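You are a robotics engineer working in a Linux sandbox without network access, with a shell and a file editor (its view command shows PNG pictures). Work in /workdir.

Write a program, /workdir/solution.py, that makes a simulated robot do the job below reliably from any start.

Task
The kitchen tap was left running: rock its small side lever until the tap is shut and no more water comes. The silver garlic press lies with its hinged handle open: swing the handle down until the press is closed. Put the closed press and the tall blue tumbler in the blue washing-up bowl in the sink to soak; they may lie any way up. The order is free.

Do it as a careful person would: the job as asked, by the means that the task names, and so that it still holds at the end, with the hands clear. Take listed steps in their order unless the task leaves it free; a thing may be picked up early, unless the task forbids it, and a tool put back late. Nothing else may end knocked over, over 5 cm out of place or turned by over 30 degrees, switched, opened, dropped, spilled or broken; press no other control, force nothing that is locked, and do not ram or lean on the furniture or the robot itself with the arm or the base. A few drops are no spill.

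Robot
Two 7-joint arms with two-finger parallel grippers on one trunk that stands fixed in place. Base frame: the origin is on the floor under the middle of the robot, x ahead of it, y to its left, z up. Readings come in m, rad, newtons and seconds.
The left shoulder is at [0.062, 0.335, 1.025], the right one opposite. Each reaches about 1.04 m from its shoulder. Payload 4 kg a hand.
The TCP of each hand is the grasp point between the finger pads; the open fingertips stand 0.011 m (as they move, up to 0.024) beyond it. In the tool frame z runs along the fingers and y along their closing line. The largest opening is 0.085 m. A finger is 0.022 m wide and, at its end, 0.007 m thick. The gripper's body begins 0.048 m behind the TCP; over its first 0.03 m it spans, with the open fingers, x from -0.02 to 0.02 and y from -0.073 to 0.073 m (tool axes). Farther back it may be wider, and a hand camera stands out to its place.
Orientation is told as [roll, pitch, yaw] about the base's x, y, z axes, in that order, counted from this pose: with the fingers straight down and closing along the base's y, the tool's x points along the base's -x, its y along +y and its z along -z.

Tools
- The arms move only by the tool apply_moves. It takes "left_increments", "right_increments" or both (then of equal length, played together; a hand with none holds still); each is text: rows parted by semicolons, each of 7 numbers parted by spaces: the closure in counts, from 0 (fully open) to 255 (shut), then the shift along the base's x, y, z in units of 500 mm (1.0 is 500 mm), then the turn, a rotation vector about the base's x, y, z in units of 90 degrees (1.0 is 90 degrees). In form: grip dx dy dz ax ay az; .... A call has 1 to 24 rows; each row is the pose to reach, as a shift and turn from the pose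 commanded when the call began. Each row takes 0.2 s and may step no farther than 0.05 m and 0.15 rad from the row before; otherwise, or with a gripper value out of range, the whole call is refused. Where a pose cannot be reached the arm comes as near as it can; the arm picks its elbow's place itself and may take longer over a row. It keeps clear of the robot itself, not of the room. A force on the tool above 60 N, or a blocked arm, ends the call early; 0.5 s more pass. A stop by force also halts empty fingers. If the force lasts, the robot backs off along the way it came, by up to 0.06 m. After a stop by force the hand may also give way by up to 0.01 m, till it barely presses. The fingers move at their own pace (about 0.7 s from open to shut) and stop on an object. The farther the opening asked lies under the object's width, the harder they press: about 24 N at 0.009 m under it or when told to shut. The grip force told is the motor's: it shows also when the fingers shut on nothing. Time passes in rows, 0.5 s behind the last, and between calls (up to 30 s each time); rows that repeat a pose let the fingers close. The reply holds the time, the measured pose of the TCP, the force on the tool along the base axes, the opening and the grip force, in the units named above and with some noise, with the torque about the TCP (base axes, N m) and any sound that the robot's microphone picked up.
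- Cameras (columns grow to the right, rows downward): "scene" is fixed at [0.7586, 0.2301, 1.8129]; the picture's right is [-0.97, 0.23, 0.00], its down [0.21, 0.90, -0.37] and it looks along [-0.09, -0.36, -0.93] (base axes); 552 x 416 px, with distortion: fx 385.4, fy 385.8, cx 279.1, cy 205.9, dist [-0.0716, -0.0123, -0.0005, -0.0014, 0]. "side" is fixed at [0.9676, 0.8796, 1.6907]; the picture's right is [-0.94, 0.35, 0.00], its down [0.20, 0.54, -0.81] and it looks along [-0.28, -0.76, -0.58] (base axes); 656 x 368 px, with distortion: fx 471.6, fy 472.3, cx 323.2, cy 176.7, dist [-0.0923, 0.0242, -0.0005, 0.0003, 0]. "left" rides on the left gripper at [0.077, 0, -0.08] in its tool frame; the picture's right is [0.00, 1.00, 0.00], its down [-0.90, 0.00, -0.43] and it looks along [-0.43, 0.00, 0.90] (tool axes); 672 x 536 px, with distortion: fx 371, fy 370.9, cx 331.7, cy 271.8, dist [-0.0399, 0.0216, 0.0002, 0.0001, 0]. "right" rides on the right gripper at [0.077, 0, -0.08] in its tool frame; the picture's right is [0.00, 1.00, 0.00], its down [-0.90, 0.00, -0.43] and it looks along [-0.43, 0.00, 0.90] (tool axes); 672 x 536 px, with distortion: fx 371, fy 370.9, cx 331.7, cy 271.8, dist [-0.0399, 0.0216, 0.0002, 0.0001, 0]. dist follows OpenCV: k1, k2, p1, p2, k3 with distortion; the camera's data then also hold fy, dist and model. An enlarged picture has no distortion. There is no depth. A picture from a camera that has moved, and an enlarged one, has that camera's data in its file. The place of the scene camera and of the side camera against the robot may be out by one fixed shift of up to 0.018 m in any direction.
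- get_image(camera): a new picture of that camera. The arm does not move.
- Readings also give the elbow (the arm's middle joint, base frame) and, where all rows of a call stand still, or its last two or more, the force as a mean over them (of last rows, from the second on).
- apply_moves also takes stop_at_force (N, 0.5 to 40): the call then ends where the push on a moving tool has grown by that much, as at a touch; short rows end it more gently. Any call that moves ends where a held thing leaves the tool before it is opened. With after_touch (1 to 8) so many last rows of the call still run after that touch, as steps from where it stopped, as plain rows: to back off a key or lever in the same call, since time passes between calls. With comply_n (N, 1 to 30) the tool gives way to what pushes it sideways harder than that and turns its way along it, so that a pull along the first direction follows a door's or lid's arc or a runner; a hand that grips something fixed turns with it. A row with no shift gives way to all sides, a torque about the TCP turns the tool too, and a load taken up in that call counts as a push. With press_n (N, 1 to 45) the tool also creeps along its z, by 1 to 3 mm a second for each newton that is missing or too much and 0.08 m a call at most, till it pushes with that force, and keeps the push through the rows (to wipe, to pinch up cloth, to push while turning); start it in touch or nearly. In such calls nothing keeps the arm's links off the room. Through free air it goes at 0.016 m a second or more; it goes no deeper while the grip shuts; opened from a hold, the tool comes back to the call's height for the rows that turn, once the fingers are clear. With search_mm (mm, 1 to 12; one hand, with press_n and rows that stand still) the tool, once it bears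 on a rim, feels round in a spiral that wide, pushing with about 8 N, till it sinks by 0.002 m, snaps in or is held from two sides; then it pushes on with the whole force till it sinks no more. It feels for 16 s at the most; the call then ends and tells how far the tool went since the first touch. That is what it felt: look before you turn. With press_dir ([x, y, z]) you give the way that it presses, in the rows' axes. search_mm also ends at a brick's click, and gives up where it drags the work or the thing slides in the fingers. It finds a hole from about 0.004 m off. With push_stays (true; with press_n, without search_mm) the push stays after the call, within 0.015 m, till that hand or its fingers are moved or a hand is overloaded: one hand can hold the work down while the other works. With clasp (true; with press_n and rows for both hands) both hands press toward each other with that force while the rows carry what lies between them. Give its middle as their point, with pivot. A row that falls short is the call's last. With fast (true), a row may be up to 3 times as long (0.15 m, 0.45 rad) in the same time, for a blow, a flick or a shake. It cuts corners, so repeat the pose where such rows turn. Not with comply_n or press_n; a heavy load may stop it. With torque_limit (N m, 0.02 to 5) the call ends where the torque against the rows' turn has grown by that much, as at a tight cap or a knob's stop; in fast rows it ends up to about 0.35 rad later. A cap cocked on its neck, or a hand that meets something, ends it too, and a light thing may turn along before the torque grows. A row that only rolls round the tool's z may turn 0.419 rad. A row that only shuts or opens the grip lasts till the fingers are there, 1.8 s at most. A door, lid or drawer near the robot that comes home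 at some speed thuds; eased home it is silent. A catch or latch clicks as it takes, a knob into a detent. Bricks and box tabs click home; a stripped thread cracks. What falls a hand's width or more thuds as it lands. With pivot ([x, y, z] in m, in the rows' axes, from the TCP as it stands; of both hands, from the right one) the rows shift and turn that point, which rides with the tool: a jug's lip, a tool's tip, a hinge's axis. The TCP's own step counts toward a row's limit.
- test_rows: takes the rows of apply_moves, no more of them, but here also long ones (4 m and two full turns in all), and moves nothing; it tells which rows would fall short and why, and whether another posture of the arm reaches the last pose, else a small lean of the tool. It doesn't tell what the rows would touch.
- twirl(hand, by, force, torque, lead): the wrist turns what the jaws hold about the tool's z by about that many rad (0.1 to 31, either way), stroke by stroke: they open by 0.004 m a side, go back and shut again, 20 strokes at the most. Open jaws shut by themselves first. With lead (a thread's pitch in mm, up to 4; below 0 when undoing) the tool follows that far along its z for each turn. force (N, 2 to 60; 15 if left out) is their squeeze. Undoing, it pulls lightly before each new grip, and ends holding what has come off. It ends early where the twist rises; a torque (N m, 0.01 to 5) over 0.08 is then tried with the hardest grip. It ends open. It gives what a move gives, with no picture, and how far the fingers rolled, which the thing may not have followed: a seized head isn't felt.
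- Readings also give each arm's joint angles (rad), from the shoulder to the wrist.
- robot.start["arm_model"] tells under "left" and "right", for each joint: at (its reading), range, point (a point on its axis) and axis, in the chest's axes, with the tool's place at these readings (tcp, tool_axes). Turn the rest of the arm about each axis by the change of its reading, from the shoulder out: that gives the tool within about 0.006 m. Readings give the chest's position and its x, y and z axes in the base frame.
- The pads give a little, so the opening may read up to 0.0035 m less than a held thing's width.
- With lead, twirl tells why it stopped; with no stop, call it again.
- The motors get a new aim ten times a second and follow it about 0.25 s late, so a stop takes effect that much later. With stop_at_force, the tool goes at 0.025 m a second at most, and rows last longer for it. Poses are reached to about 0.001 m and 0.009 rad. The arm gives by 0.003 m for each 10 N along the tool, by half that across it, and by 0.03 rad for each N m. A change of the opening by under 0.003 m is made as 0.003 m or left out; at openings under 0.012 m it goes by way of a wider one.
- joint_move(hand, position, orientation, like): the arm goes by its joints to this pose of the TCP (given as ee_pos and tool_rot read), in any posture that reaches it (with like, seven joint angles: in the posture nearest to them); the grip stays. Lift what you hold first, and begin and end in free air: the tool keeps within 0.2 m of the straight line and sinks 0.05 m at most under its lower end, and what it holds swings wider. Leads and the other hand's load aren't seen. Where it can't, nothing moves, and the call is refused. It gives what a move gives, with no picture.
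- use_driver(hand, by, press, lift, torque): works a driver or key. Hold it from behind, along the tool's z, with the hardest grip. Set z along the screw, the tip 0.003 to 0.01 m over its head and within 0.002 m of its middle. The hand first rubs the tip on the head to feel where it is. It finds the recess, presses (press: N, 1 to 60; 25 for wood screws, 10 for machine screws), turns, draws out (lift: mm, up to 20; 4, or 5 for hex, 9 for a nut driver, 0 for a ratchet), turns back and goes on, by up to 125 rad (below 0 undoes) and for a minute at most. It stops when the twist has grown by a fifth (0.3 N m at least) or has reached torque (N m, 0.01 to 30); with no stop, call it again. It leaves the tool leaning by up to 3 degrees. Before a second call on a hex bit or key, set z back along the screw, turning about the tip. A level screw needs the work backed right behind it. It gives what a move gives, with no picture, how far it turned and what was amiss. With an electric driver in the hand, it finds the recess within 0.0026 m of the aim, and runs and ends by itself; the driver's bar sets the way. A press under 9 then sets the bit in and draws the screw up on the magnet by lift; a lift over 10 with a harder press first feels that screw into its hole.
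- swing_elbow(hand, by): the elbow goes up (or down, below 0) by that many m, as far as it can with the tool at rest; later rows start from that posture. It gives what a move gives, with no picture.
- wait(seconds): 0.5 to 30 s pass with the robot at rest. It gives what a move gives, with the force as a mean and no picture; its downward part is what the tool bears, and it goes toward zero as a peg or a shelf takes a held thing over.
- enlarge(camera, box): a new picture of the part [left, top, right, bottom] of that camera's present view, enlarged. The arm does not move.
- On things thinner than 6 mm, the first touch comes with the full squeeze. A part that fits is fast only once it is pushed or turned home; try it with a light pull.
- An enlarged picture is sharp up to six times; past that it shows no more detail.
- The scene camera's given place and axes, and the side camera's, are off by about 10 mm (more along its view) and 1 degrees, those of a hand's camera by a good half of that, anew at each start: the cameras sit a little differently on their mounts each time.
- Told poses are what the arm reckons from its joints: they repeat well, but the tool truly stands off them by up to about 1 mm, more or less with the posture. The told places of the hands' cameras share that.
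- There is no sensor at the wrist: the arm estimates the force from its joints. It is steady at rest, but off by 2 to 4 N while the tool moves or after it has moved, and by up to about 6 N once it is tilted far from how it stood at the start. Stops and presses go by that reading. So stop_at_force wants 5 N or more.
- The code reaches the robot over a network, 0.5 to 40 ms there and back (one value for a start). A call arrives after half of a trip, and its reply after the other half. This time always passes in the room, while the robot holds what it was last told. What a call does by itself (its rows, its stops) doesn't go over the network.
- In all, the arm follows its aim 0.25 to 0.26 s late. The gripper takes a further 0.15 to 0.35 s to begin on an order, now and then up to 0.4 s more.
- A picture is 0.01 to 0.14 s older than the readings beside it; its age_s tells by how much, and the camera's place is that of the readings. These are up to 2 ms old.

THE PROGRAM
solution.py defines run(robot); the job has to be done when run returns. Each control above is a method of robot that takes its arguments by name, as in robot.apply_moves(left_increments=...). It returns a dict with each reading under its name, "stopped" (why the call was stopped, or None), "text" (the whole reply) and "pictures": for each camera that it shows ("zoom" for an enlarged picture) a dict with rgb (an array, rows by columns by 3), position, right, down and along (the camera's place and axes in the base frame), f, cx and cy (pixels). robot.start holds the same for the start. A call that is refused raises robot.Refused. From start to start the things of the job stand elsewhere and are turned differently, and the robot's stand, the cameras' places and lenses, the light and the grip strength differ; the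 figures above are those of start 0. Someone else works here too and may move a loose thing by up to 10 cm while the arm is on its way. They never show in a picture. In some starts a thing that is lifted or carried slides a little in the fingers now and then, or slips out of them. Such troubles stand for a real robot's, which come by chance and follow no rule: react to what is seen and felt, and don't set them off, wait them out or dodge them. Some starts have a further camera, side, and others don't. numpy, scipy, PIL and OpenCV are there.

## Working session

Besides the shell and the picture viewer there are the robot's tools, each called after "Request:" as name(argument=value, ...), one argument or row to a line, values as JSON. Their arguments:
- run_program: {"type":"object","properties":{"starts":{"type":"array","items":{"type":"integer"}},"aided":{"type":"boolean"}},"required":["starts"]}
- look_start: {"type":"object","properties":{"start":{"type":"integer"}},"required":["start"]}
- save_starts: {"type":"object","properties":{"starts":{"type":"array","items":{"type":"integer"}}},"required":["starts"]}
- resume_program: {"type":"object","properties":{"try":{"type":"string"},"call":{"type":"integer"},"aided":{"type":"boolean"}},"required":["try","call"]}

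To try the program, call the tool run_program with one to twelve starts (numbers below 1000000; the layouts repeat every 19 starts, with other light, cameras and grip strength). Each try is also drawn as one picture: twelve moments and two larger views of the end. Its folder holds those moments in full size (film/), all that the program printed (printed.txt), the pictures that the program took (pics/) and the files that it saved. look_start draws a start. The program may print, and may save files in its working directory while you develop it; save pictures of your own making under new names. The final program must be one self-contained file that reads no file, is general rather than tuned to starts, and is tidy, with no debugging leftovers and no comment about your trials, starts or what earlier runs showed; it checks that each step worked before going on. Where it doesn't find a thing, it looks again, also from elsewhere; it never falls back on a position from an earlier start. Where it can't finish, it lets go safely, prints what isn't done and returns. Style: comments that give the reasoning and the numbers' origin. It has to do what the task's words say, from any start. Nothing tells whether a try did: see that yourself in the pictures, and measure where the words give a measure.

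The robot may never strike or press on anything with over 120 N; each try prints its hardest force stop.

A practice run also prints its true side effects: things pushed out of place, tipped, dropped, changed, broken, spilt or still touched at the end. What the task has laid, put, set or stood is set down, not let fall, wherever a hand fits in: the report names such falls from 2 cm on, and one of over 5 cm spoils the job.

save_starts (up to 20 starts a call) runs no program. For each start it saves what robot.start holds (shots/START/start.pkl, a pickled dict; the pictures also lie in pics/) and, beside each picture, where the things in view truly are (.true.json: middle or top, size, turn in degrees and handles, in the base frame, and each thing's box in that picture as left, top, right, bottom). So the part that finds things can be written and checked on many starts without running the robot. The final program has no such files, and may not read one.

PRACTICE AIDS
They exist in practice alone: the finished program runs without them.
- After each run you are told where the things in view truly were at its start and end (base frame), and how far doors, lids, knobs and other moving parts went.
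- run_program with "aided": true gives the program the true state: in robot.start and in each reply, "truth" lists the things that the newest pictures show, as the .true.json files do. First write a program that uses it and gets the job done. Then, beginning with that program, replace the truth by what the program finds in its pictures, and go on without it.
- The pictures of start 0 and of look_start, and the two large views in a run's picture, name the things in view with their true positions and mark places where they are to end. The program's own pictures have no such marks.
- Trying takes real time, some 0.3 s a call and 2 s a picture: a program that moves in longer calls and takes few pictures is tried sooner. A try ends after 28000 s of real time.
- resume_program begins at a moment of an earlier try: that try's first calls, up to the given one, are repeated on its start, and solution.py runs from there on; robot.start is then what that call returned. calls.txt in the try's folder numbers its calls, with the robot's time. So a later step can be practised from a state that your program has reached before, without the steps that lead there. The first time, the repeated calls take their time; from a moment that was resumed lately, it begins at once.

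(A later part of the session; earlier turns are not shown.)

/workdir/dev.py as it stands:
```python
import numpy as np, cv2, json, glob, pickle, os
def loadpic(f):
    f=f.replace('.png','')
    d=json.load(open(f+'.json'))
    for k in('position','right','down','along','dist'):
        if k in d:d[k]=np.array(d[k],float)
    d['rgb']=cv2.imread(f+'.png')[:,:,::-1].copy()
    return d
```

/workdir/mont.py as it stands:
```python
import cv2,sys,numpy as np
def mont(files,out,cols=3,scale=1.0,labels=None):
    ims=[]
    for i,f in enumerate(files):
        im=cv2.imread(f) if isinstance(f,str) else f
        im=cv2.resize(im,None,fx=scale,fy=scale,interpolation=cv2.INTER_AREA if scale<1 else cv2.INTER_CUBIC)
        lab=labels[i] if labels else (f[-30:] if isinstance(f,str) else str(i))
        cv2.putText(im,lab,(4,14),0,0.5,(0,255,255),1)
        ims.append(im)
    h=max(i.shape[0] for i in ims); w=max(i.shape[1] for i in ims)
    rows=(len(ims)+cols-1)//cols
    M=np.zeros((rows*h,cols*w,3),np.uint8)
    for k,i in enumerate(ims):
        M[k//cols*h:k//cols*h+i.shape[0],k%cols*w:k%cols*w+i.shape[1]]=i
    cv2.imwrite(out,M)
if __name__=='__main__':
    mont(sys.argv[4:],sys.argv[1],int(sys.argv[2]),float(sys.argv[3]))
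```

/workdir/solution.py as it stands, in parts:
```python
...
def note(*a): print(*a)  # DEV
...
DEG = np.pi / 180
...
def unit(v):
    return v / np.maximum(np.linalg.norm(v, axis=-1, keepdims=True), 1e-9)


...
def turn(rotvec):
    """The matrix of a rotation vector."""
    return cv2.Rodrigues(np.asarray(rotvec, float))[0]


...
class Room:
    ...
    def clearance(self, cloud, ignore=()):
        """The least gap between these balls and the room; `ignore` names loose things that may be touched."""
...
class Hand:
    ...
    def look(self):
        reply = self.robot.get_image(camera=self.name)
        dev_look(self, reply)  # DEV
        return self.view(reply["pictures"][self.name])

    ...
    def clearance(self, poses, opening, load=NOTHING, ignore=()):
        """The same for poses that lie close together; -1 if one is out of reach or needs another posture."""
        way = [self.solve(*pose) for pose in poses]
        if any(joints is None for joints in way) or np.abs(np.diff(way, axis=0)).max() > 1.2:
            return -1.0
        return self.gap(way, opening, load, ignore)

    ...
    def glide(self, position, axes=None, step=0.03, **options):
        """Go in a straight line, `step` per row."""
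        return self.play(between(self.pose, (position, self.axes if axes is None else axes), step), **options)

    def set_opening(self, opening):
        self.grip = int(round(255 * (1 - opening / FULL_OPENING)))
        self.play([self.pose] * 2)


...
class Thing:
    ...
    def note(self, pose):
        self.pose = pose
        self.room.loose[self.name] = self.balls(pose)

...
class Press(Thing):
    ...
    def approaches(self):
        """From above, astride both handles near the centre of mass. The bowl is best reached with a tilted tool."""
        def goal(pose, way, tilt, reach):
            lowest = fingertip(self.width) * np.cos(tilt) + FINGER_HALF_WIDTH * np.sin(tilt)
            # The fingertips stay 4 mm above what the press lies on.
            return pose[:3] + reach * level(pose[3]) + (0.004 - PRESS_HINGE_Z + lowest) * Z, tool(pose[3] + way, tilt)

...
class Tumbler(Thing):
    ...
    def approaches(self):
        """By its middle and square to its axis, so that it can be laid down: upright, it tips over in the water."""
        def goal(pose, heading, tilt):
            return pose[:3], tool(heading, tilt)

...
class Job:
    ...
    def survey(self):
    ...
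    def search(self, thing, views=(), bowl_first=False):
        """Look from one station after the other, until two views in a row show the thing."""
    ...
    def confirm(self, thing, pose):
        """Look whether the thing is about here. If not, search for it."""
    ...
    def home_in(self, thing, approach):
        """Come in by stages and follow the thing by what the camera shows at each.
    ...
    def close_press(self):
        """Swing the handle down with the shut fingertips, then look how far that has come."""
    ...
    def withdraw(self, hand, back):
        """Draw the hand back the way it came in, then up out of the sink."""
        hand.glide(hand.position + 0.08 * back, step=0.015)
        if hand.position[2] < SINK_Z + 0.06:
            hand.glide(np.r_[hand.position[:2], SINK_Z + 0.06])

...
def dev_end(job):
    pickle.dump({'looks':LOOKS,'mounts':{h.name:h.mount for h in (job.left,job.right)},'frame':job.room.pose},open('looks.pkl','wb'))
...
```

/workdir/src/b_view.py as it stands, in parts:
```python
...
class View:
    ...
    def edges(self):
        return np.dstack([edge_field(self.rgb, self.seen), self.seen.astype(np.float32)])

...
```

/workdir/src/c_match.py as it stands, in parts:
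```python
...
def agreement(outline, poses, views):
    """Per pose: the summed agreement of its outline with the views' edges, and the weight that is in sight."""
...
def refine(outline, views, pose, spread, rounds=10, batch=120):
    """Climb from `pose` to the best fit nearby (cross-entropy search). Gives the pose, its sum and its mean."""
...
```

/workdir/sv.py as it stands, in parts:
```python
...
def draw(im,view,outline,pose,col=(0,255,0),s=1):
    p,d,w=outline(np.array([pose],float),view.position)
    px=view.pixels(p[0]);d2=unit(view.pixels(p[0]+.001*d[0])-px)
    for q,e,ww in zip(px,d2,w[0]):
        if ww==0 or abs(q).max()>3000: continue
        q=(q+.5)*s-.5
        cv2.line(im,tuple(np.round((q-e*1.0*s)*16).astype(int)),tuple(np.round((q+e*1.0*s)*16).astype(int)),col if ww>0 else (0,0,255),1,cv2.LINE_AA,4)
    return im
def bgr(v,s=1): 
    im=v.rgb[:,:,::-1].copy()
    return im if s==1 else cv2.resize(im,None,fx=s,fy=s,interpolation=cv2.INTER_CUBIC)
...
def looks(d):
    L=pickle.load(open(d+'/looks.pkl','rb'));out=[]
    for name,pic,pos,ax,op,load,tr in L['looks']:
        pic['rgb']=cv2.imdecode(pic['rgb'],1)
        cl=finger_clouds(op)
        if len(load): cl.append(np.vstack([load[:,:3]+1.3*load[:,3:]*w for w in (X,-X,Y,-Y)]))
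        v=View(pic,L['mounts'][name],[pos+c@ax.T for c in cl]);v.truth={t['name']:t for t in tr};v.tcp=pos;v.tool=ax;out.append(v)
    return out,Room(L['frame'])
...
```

```bash
cd /workdir && sed -n 260,500p src/g_job.py; cat dev_tail.py sv.py lk.py sm.sh lg.sh build.sh
```

```text
    # -- The tap -------------------------------------------------------------------------------------------
    def shut_tap(self):
        """Press the lever down with the shut fingertips. A grip would drag it up again as the arm gives way."""
        hand, room = self.right, self.room
        axes = tool(room.heading + 5 * DEG, 48 * DEG)           # passes between the tap's column and the soap

        def on_lever(angle):
            # The fingertips' far edge rests on the rod, three quarters of the way out.
            along = lever_direction(angle)
            contact = TAP_PIVOT + 0.06 * along + LEVER_RADIUS * np.array([along[2], 0, -along[0]])
            return room.point(*contact) + axes @ (FINGER_HALF_WIDTH, 0, -fingertip(0.0)), axes

        hand.set_opening(0.0)
        for view in self.look_round(hand, TAP_STATIONS[:1] + TAP_STATIONS * 2):
            angle, stream = find_lever([view], room), stream_strength(view, room)
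            note('stream', stream)  # DEV
            if angle is None or stream is None:
                continue
            if angle < 4 * DEG and stream < 0.35:               # running water gives 0.6 or more
                return
            # From 10 degrees short of the lever to 12 past its stop, where the force ends the stroke.
            stroke = [on_lever(a) for a in np.arange(angle + 10 * DEG, -12 * DEG, -2 * DEG)]
            start, station = stroke[0][0], hand.pose
            if not (hand.glide(start - 0.04 * axes[:, 2], axes) or hand.glide(start, stop_at_force=10)):
                hand.play(stroke[1:], stop_at_force=10)
                hand.glide(start, step=0.015)
            hand.glide(start - 0.04 * axes[:, 2], step=0.02)
            hand.glide(*station)
        raise Unfinished("the water does not stop")

    # -- Closing the press ---------------------------------------------------------------------------------
    def closing_stroke(self):
        """A function that gives the tool's poses for swinging the handle shut, with the tool where it has room."""
        hand, press = self.right, self.press

        def on_handle(pose, angle, axes):
            """The tool's pose with the shut fingertips, 22 by 14 mm, on the handle's back."""
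            _, _, _, upper, back = press_axes(np.r_[pose[:6], angle])
            # A steep handle is pushed near its end, or the end would meet the gripper's body.
            contact = pose[:3] + np.interp(angle, (65 * DEG, 85 * DEG), (0.125, 0.16)) * upper + PRESS_TOP * back
            edge = np.clip(-2 * back @ axes, -1, 1) * (FINGER_HALF_WIDTH, 0.007, 0)
            return contact - axes @ (edge + fingertip(0.0) * Z), axes

        def stroke(pose, heading, tilt):
            # From 12 degrees short of the handle to 3 past shut, where the force ends the stroke.
            angles = np.linspace(pose[6] + 12 * DEG, -3 * DEG, 24)
            return [on_handle(pose, angle, tool(pose[3] + heading, tilt * DEG)) for angle in angles]

        def gap(option):
            poses = stroke(press.pose, *option)
            way_in = [(poses[0][0] + up * Z, poses[0][1]) for up in (0.06, 0.06, 0.0)]
            return min(hand.clearance(way_in, 0.0), hand.clearance(poses[::4] + poses[-2:-1], 0.0, ignore=[press.name]), 0.012)

        # Best is a tool that leans only in the handle's own plane, and so can't push the press sideways.
        in_plane = [(heading, tilt) for tilt in (0, 15, -10, 28) for heading in (0, np.pi)]
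        any_way = [(self.room.heading - press.pose[3] + heading * DEG, tilt)
                   for tilt in (10, 20, 30) for heading in (0, -30, 30, -60, 60, -90, 90)]
        best = max(in_plane + any_way, key=gap)
        note('close option', best, gap(best))  # DEV
        if gap(best) < 0.002:
            raise Unfinished("there is no room to reach the press's handle")
        return partial(stroke, heading=best[0], tilt=best[1])

    def close_press(self):
        """Swing the handle down with the shut fingertips, then look how far that has come."""
        hand, press, stroke = self.right, self.press, self.closing_stroke()
        hand.set_opening(0.0)
        expected = press.pose
        if self.home_in(press, Approach(lambda pose: stroke(pose)[0], Z, (0.06, 0.0))):
            hand.play(stroke(press.pose), stop_at_force=TOUCH + 2)
            hand.glide(hand.position + 0.02 * Z, step=0.01)
            hand.set_opening(press.opening)
            expected = np.r_[press.pose[:6], 0]
        self.withdraw(hand, Z)
        self.confirm(press, expected)

    # -- Bringing a thing to the bowl ----------------------------------------------------------------------
    def withdraw(self, hand, back):
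        """Draw the hand back the way it came in, then up out of the sink."""
        hand.glide(hand.position + 0.08 * back, step=0.015)
        if hand.position[2] < SINK_Z + 0.06:
            hand.glide(np.r_[hand.position[:2], SINK_Z + 0.06])

    def bowl_poses(self, thing, held):
        """Poses of the tool that lay the thing in the middle of the bowl: level and easy to reach first."""
        along, middle, load = thing.axis(held), thing.middle(held), thing.balls(held)
        tilt = np.arctan(along[2] / along[0])
        outward = heading_of(self.room.bowl - thing.hand.shoulder[:2])
        # Sloping by 20 degrees, it still comes to rest with its middle only 3 cm above where it will lie.
        for slope in np.array([0, 7, -7, 14, -14, 20, -20]) * DEG:
            options = [turn(lean * DEG * level(heading)) @ tool(heading, tilt + slope)
                       for heading in outward + np.arange(0, 360, 15) * DEG for lean in thing.leans]
            options.sort(key=lambda axes: np.linalg.norm(axes[:, 2] - tool(outward, 28 * DEG)[:, 2]))
            for axes in options[:4 * len(thing.leans)]:
                cloud = placed(load, np.zeros(3), axes)
                yield np.r_[self.room.bowl - (axes @ middle)[:2], thing.bowl_floor - (cloud[:, 2] - cloud[:, 3]).min()], axes

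    def plan_carry(self, thing, held, start):
        """A clear way from the tool's pose `start` to above the bowl, and the pose in the bowl; or None."""
        hand, room, load = thing.hand, self.room, thing.balls(held)
        ignore = [other.name for other in (self.press, self.tumbler) if other is thing or other.is_in_bowl()]
        # The bowl is at the end of the arm's reach, so the way down into it slants outward.
        entry = Z - 0.2 * level(heading_of(room.bowl - hand.shoulder[:2]))
        targets = list(itertools.islice((
            (position, axes) for position, axes in self.bowl_poses(thing, held)
            if hand.clearance([(position + up * entry, axes) for up in (0.12, 0.06, 0.01)], thing.opening, load, ignore) > 0.005), 4))
        cloud = placed(load, *start)
        # Carried low, a thing that slips has not far to fall; higher only where something is in the way.
        for lift, (position, axes) in itertools.product((0.018, 0.05, 0.14, 0.23), targets):
            z = start[0][2] + SINK_Z + lift - (cloud[:, 2] - cloud[:, 3]).min()
            first, over, last = np.r_[start[0][:2], z], position + (z - position[2]) * entry, (position + 0.12 * entry, axes)
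            # Best is to cross the basin's edge in front of the bowl, where there is no gap to fall into.
            here, there = room.local(first)[1], room.local(over)[1]
            fronts = [room.point(-0.075, np.clip(here, there - near, there + near), z) for near in (0.05, 0.15)]
            # It keeps its way up until it is over the bowl, and only swings round meanwhile.
            spin = heading_of(axes[:, 2]) - heading_of(start[1][:, 2])
            swung = [turn(share * spin * Z) @ start[1] for share in (1.0, 0.3, 0.0)]
            routes = [[(first, start[1]), (front, early), (over, lean)] for front in fronts for lean in swung for early in (lean, start[1])]
            direct = [[(first, start[1]), (over, lean)] for lean in swung]
            for stops in [[start]] * int(np.linalg.norm((start[0] - over)[:2]) < 0.04) + direct if room.over_basin(first, 0.04) else routes + direct:
                way = stops[:1] + [pose for a, b in zip(stops, stops[1:] + [last]) for pose in swing(a, b)]
                if hand.clearance(way, thing.width, load, ignore) > 0.007:
                    return way, (position, axes)
        return None

    def choose_approach(self, thing):
        """The first of the thing's approaches that is clear and leaves a way on to the bowl."""
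        for approach in thing.approaches():
            position, axes = approach.goal(thing.pose)
            way_in = [(position + max(stage, 0.004) * approach.back, axes) for stage in approach.stages[:1] + approach.stages]
            if (thing.hand.clearance(way_in, thing.opening, ignore=[thing.name]) > 0.003
                    and self.plan_carry(thing, thing.in_tool(thing.pose, position, axes), (position, axes))):
                return approach
        raise Unfinished(f"there is no clear way to take the {thing.name} to the bowl")

    def watch(self, thing):
        """Look at the held thing and note its place in the fingers. Tells whether it has slid there."""
        views = [hand.look() for hand in thing.watchers]
        held = thing.fit_held(views)
        slid = held is not None and thing.distance(held, thing.held) > 0.005
        if slid:
            note('SLID', round(thing.distance(held, thing.held), 4))  # DEV
            thing.held = held
        return slid

    def carry(self, thing):
        """Carry the held thing into the bowl and down until it touches, unless the grip is lost or spoilt first."""
        hand, room = thing.hand, self.room
        self.watch(thing)
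        gripped = thing.held
        for attempt in range(ATTEMPTS):
            spoilt = thing.distance(thing.held, gripped) > thing.play or abs(hand.opening - thing.width) > 0.006
            if hand.opening < 0.004 or spoilt and not room.over_basin(hand.position, 0.02):
                return
            plan = self.plan_carry(thing, thing.held, hand.pose)
            if plan is None:
                return
            way, (position, axes) = plan
            for pose in way:
                # Over the worktop a thing that has slid would catch on the sink, so the force is watched.
                # Tipping the tool takes the wrist close to straight, where only a move by the joints is safe.
                tipping = pose[1][2] @ hand.axes[2] < np.cos(3 * DEG)
                stopped = hand.follow([pose]) if tipping else hand.glide(*pose, stop_at_force=TOUCH)
                if self.watch(thing) or stopped:
                    break
            else:
                bowl = room.bowl
                self.see_bowl([thing.watchers[-1].look()])
                if np.linalg.norm(room.bowl - bowl) > 0.008:
                    continue
                hand.glide(position - 0.015 * Z, step=0.01, stop_at_force=TOUCH)
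                note('set down', hand.position - position)  # DEV
                # A touch far above the floor is the bowl's wall, not a place to let go.
                if hand.position[2] < position[2] + 0.025 or hand.opening < 0.004 or attempt > ATTEMPTS // 2:
                    return
                hand.glide(*way[-1], step=0.015)
                self.watch(thing)

    def let_go(self, thing):
        """Open the hand, but not before what it holds rests on something. Returns where the thing should be."""
        hand, pose = thing.hand, thing.slipped(np.zeros((1, 6)))[0]
        cloud = thing.balls(pose)
        floor = thing.bowl_floor if self.room.over_basin(thing.middle(pose)) else WORKTOP_Z
        height = (cloud[:, 2] - cloud[:, 3]).min() - floor
        if hand.opening > 0.004 and height > (0.025 if floor < WORKTOP_Z else 0.002):
            hand.glide(hand.position - (height + 0.005) * Z, step=0.01, stop_at_force=TOUCH)
        pose, thing.held = thing.slipped(np.zeros((1, 6)))[0], None
        hand.set_opening(thing.opening)
        return pose, floor

    def bring(self, thing):
        """One attempt to take the thing and lay it in the bowl. It ends with the thing's pose seen anew."""
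        hand, approach = thing.hand, self.choose_approach(thing)
        if any(other is not hand for other in thing.watchers):
            any(self.visit(self.right, station) for station in WATCH_STATIONS)
        hand.set_opening(thing.opening)
        back, expected = approach.back, thing.pose
        if self.home_in(thing, approach):
            hand.set_opening(0.0)
            thing.held = thing.in_tool(thing.pose, *hand.pose)
            if abs(hand.opening - thing.width) < 0.005:
                self.carry(thing)
            expected = thing.settled(*self.let_go(thing))
            back = -hand.axes[:, 2] if self.room.over_basin(hand.position) or back[2] < 0.9 else Z
        self.room.loose.pop(thing.name)
        self.withdraw(hand, back)
        self.confirm(thing, expected)

    def put_in_bowl(self, thing):
        for _ in range(ATTEMPTS):
            if thing is self.press and not thing.is_closed():
                self.close_press()
            elif thing.is_in_bowl():
                return
            else:
                self.bring(thing)
        raise Unfinished(f"the {thing.name} could not be brought into the bowl")


def run(robot):
    job = Job(robot)
    try:
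        views = job.survey()
        job.shut_tap()
        job.search(job.press, views)
        job.right.travel(*job.right.rest_pose())
        job.search(job.tumbler, job.calibrate_hand(job.left, LEFT_STATIONS, (WORKTOP[0], 0.0, -0.1, 0.9)))
        job.left.travel(*job.left.rest_pose())
        job.put_in_bowl(job.press)
        job.put_in_bowl(job.tumbler)
        job.left.travel(*job.left.rest_pose())
        job.right.travel(*job.right.rest_pose())
    except Unfinished as reason:
        print("Not done:", reason)
    dev_end(job)  # DEV


import pickle
LOOKS=[]
def dev_look(hand,reply):
    pic=dict(reply['pictures'][hand.name]);pic['rgb']=cv2.imencode('.png',pic['rgb'])[1]
    tr=[t for t in reply.get('truth',[]) if 'press' in t['name'] or 'tumbler' in t['name'] or 'bowl' in t['name'] or 'tap' in t['name']]
    LOOKS.append((hand.name,pic,hand.position,hand.axes,hand.opening,[],tr))
    out=[]
    for t in tr:
        k=t['name'].split()[-1];v=(t['centre'],t.get('now'),t.get('yaw'),t.get('tilt'))
        if LAST.get(k)!=v:
            LAST[k]=v;out.append('| %s %s'%(k,t['now']) if 'now' in t else '| %s %s %s %s'%(k,t['centre'],t.get('yaw'),t.get('tilt')))
    note('LOOK',len(LOOKS)-1,hand.name[0],*out)
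LAST={}
def dev_end(job):
    pickle.dump({'looks':LOOKS,'mounts':{h.name:h.mount for h in (job.left,job.right)},'frame':job.room.pose},open('looks.pkl','wb'))
LOG=open('log.txt','w')
def note(*a): print(*a,file=LOG,flush=True)
from dev import *
import sys,time
from mont import mont
exec(''.join(open(f).read() for f in sorted(glob.glob('src/[a-g]_*.py'))))
np.set_printoptions(precision=4,suppress=True,linewidth=200)
def survey(i):
    d=sorted(glob.glob(f'runs/*_start{i}/survey.pkl'))[-1]
    log=pickle.load(open(d,'rb'))
    V={}
    for h in('left','right'):
        V[h]=[]
        for pic,pos,ax,op in log[h]:
            pic['rgb']=cv2.imdecode(pic['rgb'],1)
            V[h].append(View(pic,np.zeros(6),[pos+c@ax.T for c in finger_clouds(op)]))
    T={t['name']:t for t in log['truth']}
    for f in glob.glob(f'shots/{i}/pics/*.true.json'):
        for t in json.load(open(f))['things']: T[t['name']]=t
    K=np.array([.637,T['washing-up bowl']['centre'][1]-.163,0])
    if os.path.exists(f'mounts/{i}.npy'):
        m=np.load(f'mounts/{i}.npy')
        for h,mm in zip(('left','right'),m):
            for v in V[h]: v.remount(mm)
    return V,T,K,log['rough']
def draw(im,view,outline,pose,col=(0,255,0),s=1):
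    p,d,w=outline(np.array([pose],float),view.position)
    px=view.pixels(p[0]);d2=unit(view.pixels(p[0]+.001*d[0])-px)
    for q,e,ww in zip(px,d2,w[0]):
        if ww==0 or abs(q).max()>3000: continue
        q=(q+.5)*s-.5
        cv2.line(im,tuple(np.round((q-e*1.0*s)*16).astype(int)),tuple(np.round((q+e*1.0*s)*16).astype(int)),col if ww>0 else (0,0,255),1,cv2.LINE_AA,4)
    return im
def bgr(v,s=1): 
    im=v.rgb[:,:,::-1].copy()
    return im if s==1 else cv2.resize(im,None,fx=s,fy=s,interpolation=cv2.INTER_CUBIC)
def true_press(T):
    t=T['garlic press'];yaw=np.radians(t['yaw_deg'] if 'yaw_deg' in t else t['turn_deg'] if 'turn_deg' in t else t['yaw'])
    u=np.array([np.sin(yaw),-np.cos(yaw),0]);c=np.array(t['centre'])
    h=c-.084*u
    return np.array([h[0],h[1],heading_of(u)])
def crop(v,pts,im=None,s=3,pad=25):
    px=v.pixels(np.array(pts));lo=np.maximum(px.min(0)-pad,0).astype(int);hi=(px.max(0)+pad).astype(int)
    if im is None: im=bgr(v,s)
    c=im[lo[1]*s:hi[1]*s,lo[0]*s:hi[0]*s]
    return c if c.size else np.zeros((10,10,3),np.uint8)
def looks(d):
    L=pickle.load(open(d+'/looks.pkl','rb'));out=[]
    for name,pic,pos,ax,op,load,tr in L['looks']:
        pic['rgb']=cv2.imdecode(pic['rgb'],1)
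        cl=finger_clouds(op)
        if len(load): cl.append(np.vstack([load[:,:3]+1.3*load[:,3:]*w for w in (X,-X,Y,-Y)]))
        v=View(pic,L['mounts'][name],[pos+c@ax.T for c in cl]);v.truth={t['name']:t for t in tr};v.tcp=pos;v.tool=ax;out.append(v)
    return out,Room(L['frame'])
class Fake:
    def __init__(s,i): s.start=pickle.load(open(f'shots/{i}/start.pkl','rb'));s.start.setdefault('stopped',None)
def note(*a): pass
from sv import *
V,room=looks(sys.argv[1]);ids=list(map(int,sys.argv[2:]))
mont([bgr(V[i]) for i in ids],'view/s.png',4 if len(ids)>6 else 3,.6 if len(ids)>6 else .75,[str(i) for i in ids])
#!/bin/sh
# summary of runs: sm.sh dirs...
for d in "$@"; do echo "== $d $(cat $d/printed.txt | tail -3 | cut -c1-200)"; grep -E "FOUND|STOP|set down|FAIL|refus|SLID|sound|heard" $d/log.txt | sed -E 's/\[[^]]*\] \[[^]]*\] STOP stopped in row ([0-9]+) \([a-z ]*\): the/STOP r\1/; s/ +/ /g; s/ 0\. 0\. / /; s/force on the tool changed.*/force/' | cut -c1-110; done
#!/bin/sh
# lg.sh rundir from_t to_t : compact log
awk -v a=$2 -v b=$3 '/^   t /{t=$2} t>=a&&t<=b' $1/log.txt | sed -E 's/\| tap [^|]*//; s/\| bowl [^|]*//; s/\| handle \[[^]]*\]/h/; s/STOP stopped in row ([0-9]+) \([a-z ]*\): the/STOP r\1/; s/ +/ /g; s/ 0\. 0\. / /; s/(right|left) //' | cut -c1-${4:-135}
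#!/bin/sh
# ./build.sh        development build;  ./build.sh final   without the DEV lines
if [ "$1" = final ]; then cat src/*.py | grep -v '# DEV$' > solution.py; else cat src/*.py dev_tail.py > solution.py; fi
python -c "import ast;ast.parse(open('solution.py').read())" && wc -l solution.py
```

```bash
cd /workdir && ./sm.sh runs/016_start2 runs/016_start6; ./lg.sh runs/016_start2 95 175 | head -120
```

```text
== runs/016_start2 
 t 35.4 right [ 0.9178 -0.2066 1.0007] w 0.0000 STOP r18 force
FOUND garlic press [ 0.532 -0.5208 0.924 0.8562 1.05 ]
FOUND tumbler [0.5252 0.3128 1.003 ]
 t 92.8 right [ 0.615 -0.4235 0.9615] w 0.0000 STOP r24 force
SLID 0.0106
SLID 0.074
SLID 0.027
 t 174.9 right [ 0.7589 -0.0424 0.8558] w 0.0180 STOP r19 force
 t 194.7 right [ 0.7378 -0.06 0.7967] w 0.0000 STOP r24 force
SLID 0.005
SLID 0.0059
 t 276.3 left [ 0.7834 -0.0321 0.8065] w 0.0652 STOP r14 force
set down [-0.002 0.0013 0.009 ]
== runs/016_start6 Not done: the garlic press could not be brought into the bowl
 t 35.1 right [ 0.9166 -0.206 1.001 ] w 0.0000 STOP r17 force
FOUND garlic press [ 0.6028 -0.5024 0.924 1.647 1.0467]
FOUND tumbler [0.516 0.4415 1.003 ]
 t 92.8 right [ 0.5946 -0.3804 0.9616] w 0.0000 STOP r24 force
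FOUND garlic press [ 0.6211 -0.5034 0.924 1.051 -0.0228]
SLID 0.0411
SLID 0.0054
SLID 0.0209
 t 95.7 [ 0.6149 -0.4235 0.9814] w 0.0448 [-0. -3. 1.] [-0.1 0.7 -0. 1. 0.2 1.5 0.9] 
 t 97.3 [ 0.615 -0.4236 1.0615] w 0.0448 [-0. -5. 1.] [-0.1 0.7 -0. 0.8 0.2 1.8 1. ] 
LOOK 10 r | handle -0.0
fit press [ 0.5297 -0.521 0.924 0.8404 -0.0986] 75 0.75
 t 98.4 [ 0.6148 -0.4236 1.0612] w 0.0448 [-0. -4. 1.] [-0.1 0.7 -0. 0.8 0.2 1.8 1. ] 
 t 108.2 [ 0.5802 -0.4653 1.0424] w 0.0448 [ 2. -1. 3.] [-0.1 0.8 0. 0.8 0.3 1.8 -2.2] 
LOOK 11 r
fit press [ 0.5366 -0.5111 0.924 0.8486 -0.0972] 80 0.8
 t 109.4 [ 0.5862 -0.4544 1.043 ] w 0.0448 [ 0. -2. 3.] [-0. 0.8 0. 0.8 0.4 1.8 -2.2] 
 t 112.7 [ 0.5856 -0.4547 0.9729] w 0.0448 [-0. -2. 2.] [-0.1 0.8 -0. 1. 0.4 1.7 -2.3] 
LOOK 12 r
fit press [ 0.5305 -0.5188 0.924 0.8607 -0.1679] 65 0.82
 t 113.7 [ 0.5798 -0.462 0.9728] w 0.0448 [-0. -2. 2.] [-0.1 0.8 -0. 1. 0.4 1.6 -2.3] 
 t 115.8 [ 0.5796 -0.4616 0.9334] w 0.0448 [ 1. -0. 4.] [-0.1 0.8 -0. 1.1 0.4 1.5 -2.3] 
LOOK 13 r
fit press [ 0.5306 -0.5172 0.924 0.8472 -0.1454] 38 0.61
 t 117.4 [ 0.5796 -0.4619 0.9334] w 0.0180 [-0. -2. 1.] [-0.1 0.8 -0. 1.1 0.4 1.5 -2.3] 
LOOK 14 r | handle -0.0 | press [0.585, -0.456, 0.916] 139.0 0
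held [-9.4198 -0.3947 18.4679] [-2.4498 21.5515 -0.4113] 32 0.42
 t 119.3 [ 0.5795 -0.4621 0.9598] w 0.0180 [ 1. -2. 1.] [-0.1 0.8 -0. 1. 0.4 1.6 -2.3] 
LOOK 15 r | handle -0.0 | press [0.585, -0.456, 0.942] 139.0 0
held [-1.1561 -0.0062 0.8982] [-1.6308 5.6654 -0.305 ] 32 0.66
SLID 0.0106
 t 120.7 [ 0.5794 -0.4614 0.9434] w 0.0180 [ 2. -1. 2.] [-0.1 0.8 -0. 1. 0.4 1.6 -2.3] 
 t 122.2 [ 0.5794 -0.4617 0.9437] w 0.0452 [-0. -1. 4.] [-0.1 0.8 -0. 1. 0.4 1.6 -2.3] 
 t 123.9 [ 0.579 -0.4615 1.0241] w 0.0452 [ 0. -4. 1.] [-0. 0.8 0. 0.9 0.3 1.8 -2.2] 
LOOK 16 r | handle -0.0 | press [0.584, -0.456, 0.916] 144.0 0
fit press [ 0.5347 -0.5225 0.924 0.9359 -0.0522] 75 0.91
 t 125.0 [ 0.5791 -0.4616 1.0236] w 0.0452 [-0. -4. 2.] [-0. 0.8 0. 0.9 0.3 1.8 -2.2] 
 t 125.9 [ 0.5794 -0.4618 1.0428] w 0.0452 [-0. -2. 3.] [-0. 0.7 0. 0.9 0.4 1.8 -2.1] 
LOOK 17 r
fit press [ 0.5344 -0.5227 0.924 0.9343 -0.0163] 85 0.95
 t 129.3 [ 0.5792 -0.4624 0.9729] w 0.0452 [ 0. -2. 3.] [-0. 0.8 0. 1. 0.3 1.6 -2.2] 
LOOK 18 r
fit press [ 0.5342 -0.5222 0.924 0.9321 -0.0092] 53 0.79
 t 131.6 [ 0.5786 -0.4627 0.9332] w 0.0452 [ 1. -1. 4.] [-0. 0.8 0. 1.1 0.3 1.5 -2.2] 
LOOK 19 r
fit press [ 0.5355 -0.5215 0.924 0.9339 -0.0218] 37 0.66
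 t 133.4 [ 0.5787 -0.4627 0.9329] w 0.0180 [-0. -2. 4.] [-0. 0.8 0. 1.1 0.3 1.5 -2.2] 
LOOK 20 r | handle -0.0 | press [0.583, -0.456, 0.916] 143.0 0
held [-12.1914 2.8076 28.0691] [ 1.066 27.0448 1.3598] 40 0.56
SLID 0.074
 t 137.9 [ 0.5784 -0.4624 1.0243] w 0.0180 [-1. -1. 1.] [-0. 0.7 0. 0.9 0.3 1.7 -2.1] 
LOOK 21 r | handle -0.0 | press [0.583, -0.456, 1.007] 143.0 0
held [19.1253 -0.3556 18.4878] [-0.5814 36.3689 1.9887] 56 0.34
 t 141.1 [ 0.5767 -0.4005 1.0241] w 0.0180 [-1. -1. 2.] [ 0.1 0.6 -0.1 1.2 0.4 1.5 -2. ] 
LOOK 22 r | handle -0.0 | press [0.578, -0.392, 1.007] 168.0 0
held [ 3.5053 -0.1668 13.4382] [-0.3472 34.3956 -0.2691] 45 0.28
 t 144.2 [ 0.5728 -0.3396 1.0242] w 0.0180 [ 1. -2. 1.] [ 0.1 0.5 -0.2 1.4 0.5 1.3 -1.8] 
LOOK 23 r | handle -0.0 | press [0.571, -0.331, 1.007] -167.0 0
held [ 0.1657 -0.2221 19.9267] [-0.0945 34.5208 -0.3081] 55 0.34
 t 147.4 [ 0.5703 -0.278 1.0241] w 0.0180 [ 0. -1. 0.] [ 0.1 0.4 -0.3 1.5 0.6 1.2 -1.5] 
LOOK 24 r | handle -0.0 | press [0.565, -0.271, 1.007] -142.0 0
held [-2.249 -0.3185 -4.4195] [ 0.2003 34.1371 -0.5082] 53 0.35
 t 150.7 [ 0.5681 -0.2164 1.0239] w 0.0180 [0. 1. 1.] [ 0.1 0.4 -0.4 1.6 0.6 1. -1.2] 
LOOK 25 r | handle -0.0 | press [0.56, -0.213, 1.007] -118.0 0
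held [27.4205 0.5727 10.8268] [ 0.0331 34.164 0.0675] 55 0.36
 t 153.8 [ 0.566 -0.155 1.0246] w 0.0180 [ 1. -1. 0.] [ 0. 0.4 -0.6 1.6 0.6 0.9 -0.9] 
LOOK 26 r | handle -0.0 | press [0.557, -0.155, 1.007] -93.0 0
held [39.789 -0.7442 14.4815] [ 0.564 34.5815 0.7922] 52 0.38
 t 157.1 [ 0.5624 -0.0926 1.0237] w 0.0180 [-0. -1. -1.] [-0.1 0.4 -0.7 1.6 0.5 0.8 -0.5] 
LOOK 27 r | handle -0.0 | press [0.554, -0.096, 1.006] -68.0 0
held [11.9493 -0.9866 3.3482] [ 2.0792 34.6571 0.4988] 45 0.27
 t 161.9 [ 0.6604 -0.0678 1.0238] w 0.0180 [-2. -2. -1.] [ 0.1 0.6 -0.7 1.3 0.6 1. -0.4] 
LOOK 28 r | handle 0.0 | press [0.652, -0.072, 1.007] -68.0 0
held [ 8.8719 -1.1622 -11.4628] [ 0.0444 33.6107 -0.7388] 52 0.33
 t 166.8 [ 0.7571 -0.0424 1.0242] w 0.0180 [ 1. -1. -0.] [ 0.2 0.9 -0.6 0.7 0.6 1.2 -0.2] 
LOOK 29 r | handle 0.0 | press [0.749, -0.047, 1.007] -67.0 0
held [ -0.3129 -0.0105 -17.2147] [ 0.4274 8.2459 -0.2197] 38 0.55
SLID 0.027
 t 174.9 [ 0.7589 -0.0424 0.8558] w 0.0180 [ 1. -0. -0.] [ 0.2 1. -0.6 1. 0.7 0.8 -0.4] STOP r19 force on the tool changed by as much a
```

```bash
cd /workdir && python lk.py runs/016_start2 12 13 14 15 16 17
```

```text
(no output)
```

View /workdir/view/s.png

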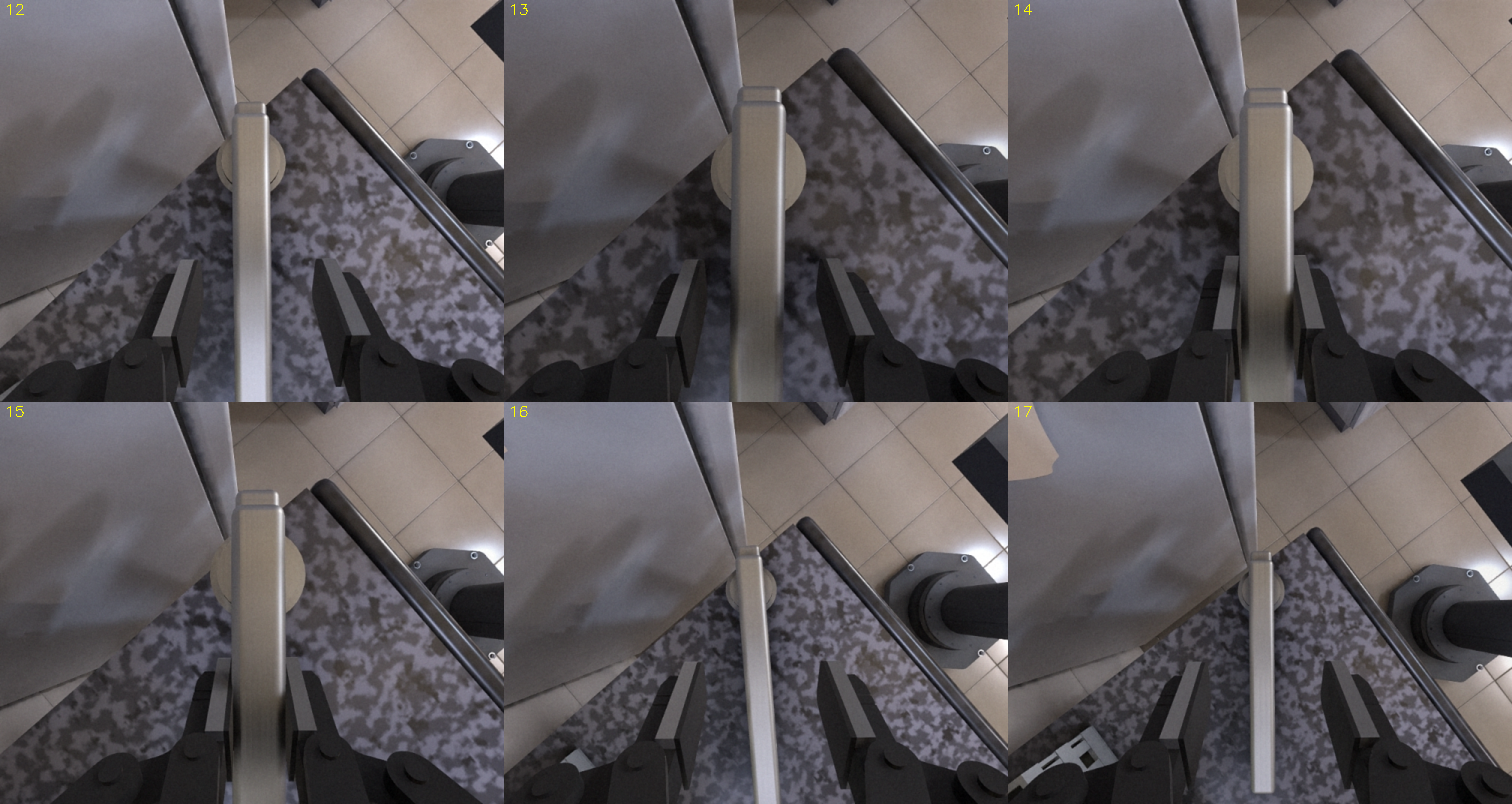

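```bash
cd /workdir && cat > t11.py <<'EOF'
from sv import *
V,room=looks('runs/016_start2')
def truth_pose(v):
    t=v.truth['garlic press'];print({k:t[k] for k in t if k not in('box',)})
    return t
v=V[14];truth_pose(v)
pose=np.array([0.5306,-0.5190,0.924,0.850,0,0,0])
pose,tot,mean=refine(press_outline,[V[12],V[13],V[11]],pose,(0.003,0.003,0,0.02,0,0,0));print(pose,tot,mean)
ims=[]
for i in (12,14):
    v=V[i]
    im=draw(bgr(v,3),v,press_outline,pose,s=3)
    ims.append(im[250:1600,700:1400])
    e=np.hypot(v.edges[...,0],v.edges[...,1]);e=cv2.resize((np.clip(e,0,1.2)*210).astype(np.uint8),None,fx=3,fy=3,interpolation=cv2.INTER_NEAREST)
    ims.append(np.dstack([e]*3)[250:1600,700:1400])
    print(agreement(press_outline,pose[None],[v]))
cv2.imwrite('view/s.png',cv2.resize(np.hstack(ims),None,fx=.65,fy=.65,interpolation=cv2.INTER_AREA))
EOF
python t11.py
```

```text
{'name': 'garlic press', 'centre': [0.585, -0.456, 0.916], 'size': [0.036, 0.178, 0.025], 'yaw': 139.0, 'tilt': 0, 'foot_top_z': [0.903, 0.928]}
[ 0.5298 -0.5193  0.924   0.8467  0.      0.      0.    ] 171.49882713373813 0.7760127924603535
(array([54.4319]), array([72.]))
(array([14.5683]), array([42.]))
```

View /workdir/view/s.png

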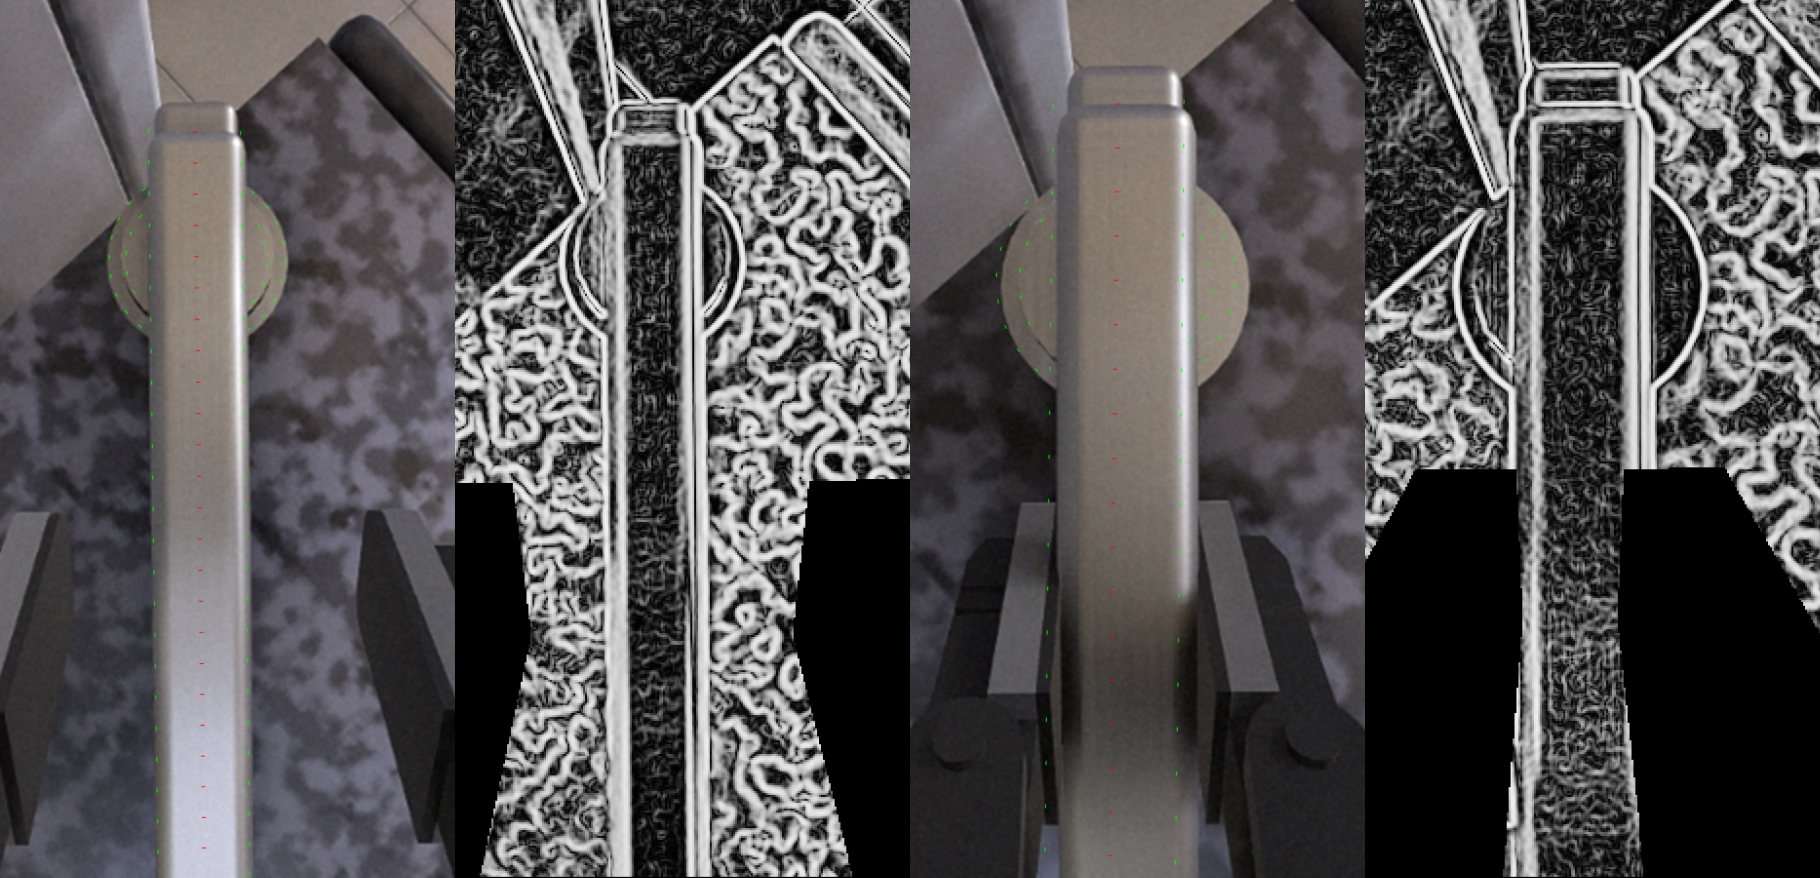

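```bash
cd /workdir && cat > exp_tail.py <<'EOF'

def run(robot):
    job = Job(robot)
    try:
        views = job.survey()
        job.search(job.press, views)
        job.close_press()
        hand, press = job.right, job.press
        press.pose[6] = 0
        done = set()
        for approach in press.approaches():
            way = approach.goal.keywords['way']
            if way in done: continue
            position, axes = approach.goal(press.pose)
            way_in = [(position + max(stage, 0.004) * approach.back, axes) for stage in approach.stages[:1] + approach.stages]
            if hand.clearance(way_in, press.opening, ignore=[press.name]) < 0.003: continue
            hand.set_opening(0.045)
            if not job.home_in(press, approach):
                job.withdraw(hand, Z); job.confirm(press, press.pose); press.pose[6] = 0
                if not job.home_in(press, approach): 
                    job.withdraw(hand, Z); continue
            done.add(way)
            hand.set_opening(0.0)
            note('BASE', way, approach.goal.keywords); hand.look()
            hand.set_opening(0.025)
            p0, a0 = hand.pose
            u = unit(a0[:, 0] * [1, 1, 0])
            for up, al, pit in [(3,0,0),(6,0,0),(10,0,0),(20,0,0),(2,6,0),(2,-15,0),(5,0,5),(5,0,-5),(8,4,14),(8,-4,-14),(12,10,-8)]:
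                hand.glide(p0 + up*1e-3*Z + al*1e-3*u, a0 @ turn(pit*DEG*Y))
                note('CASE', up, al, pit); hand.look()
            job.withdraw(hand, Z)
            job.confirm(press, press.pose); press.pose[6] = 0
    except Unfinished as reason:
        print("Not done:", reason)
    dev_end(job)
EOF
./build.sh && cat exp_tail.py >> solution.py
```

```text
1415 solution.py
```

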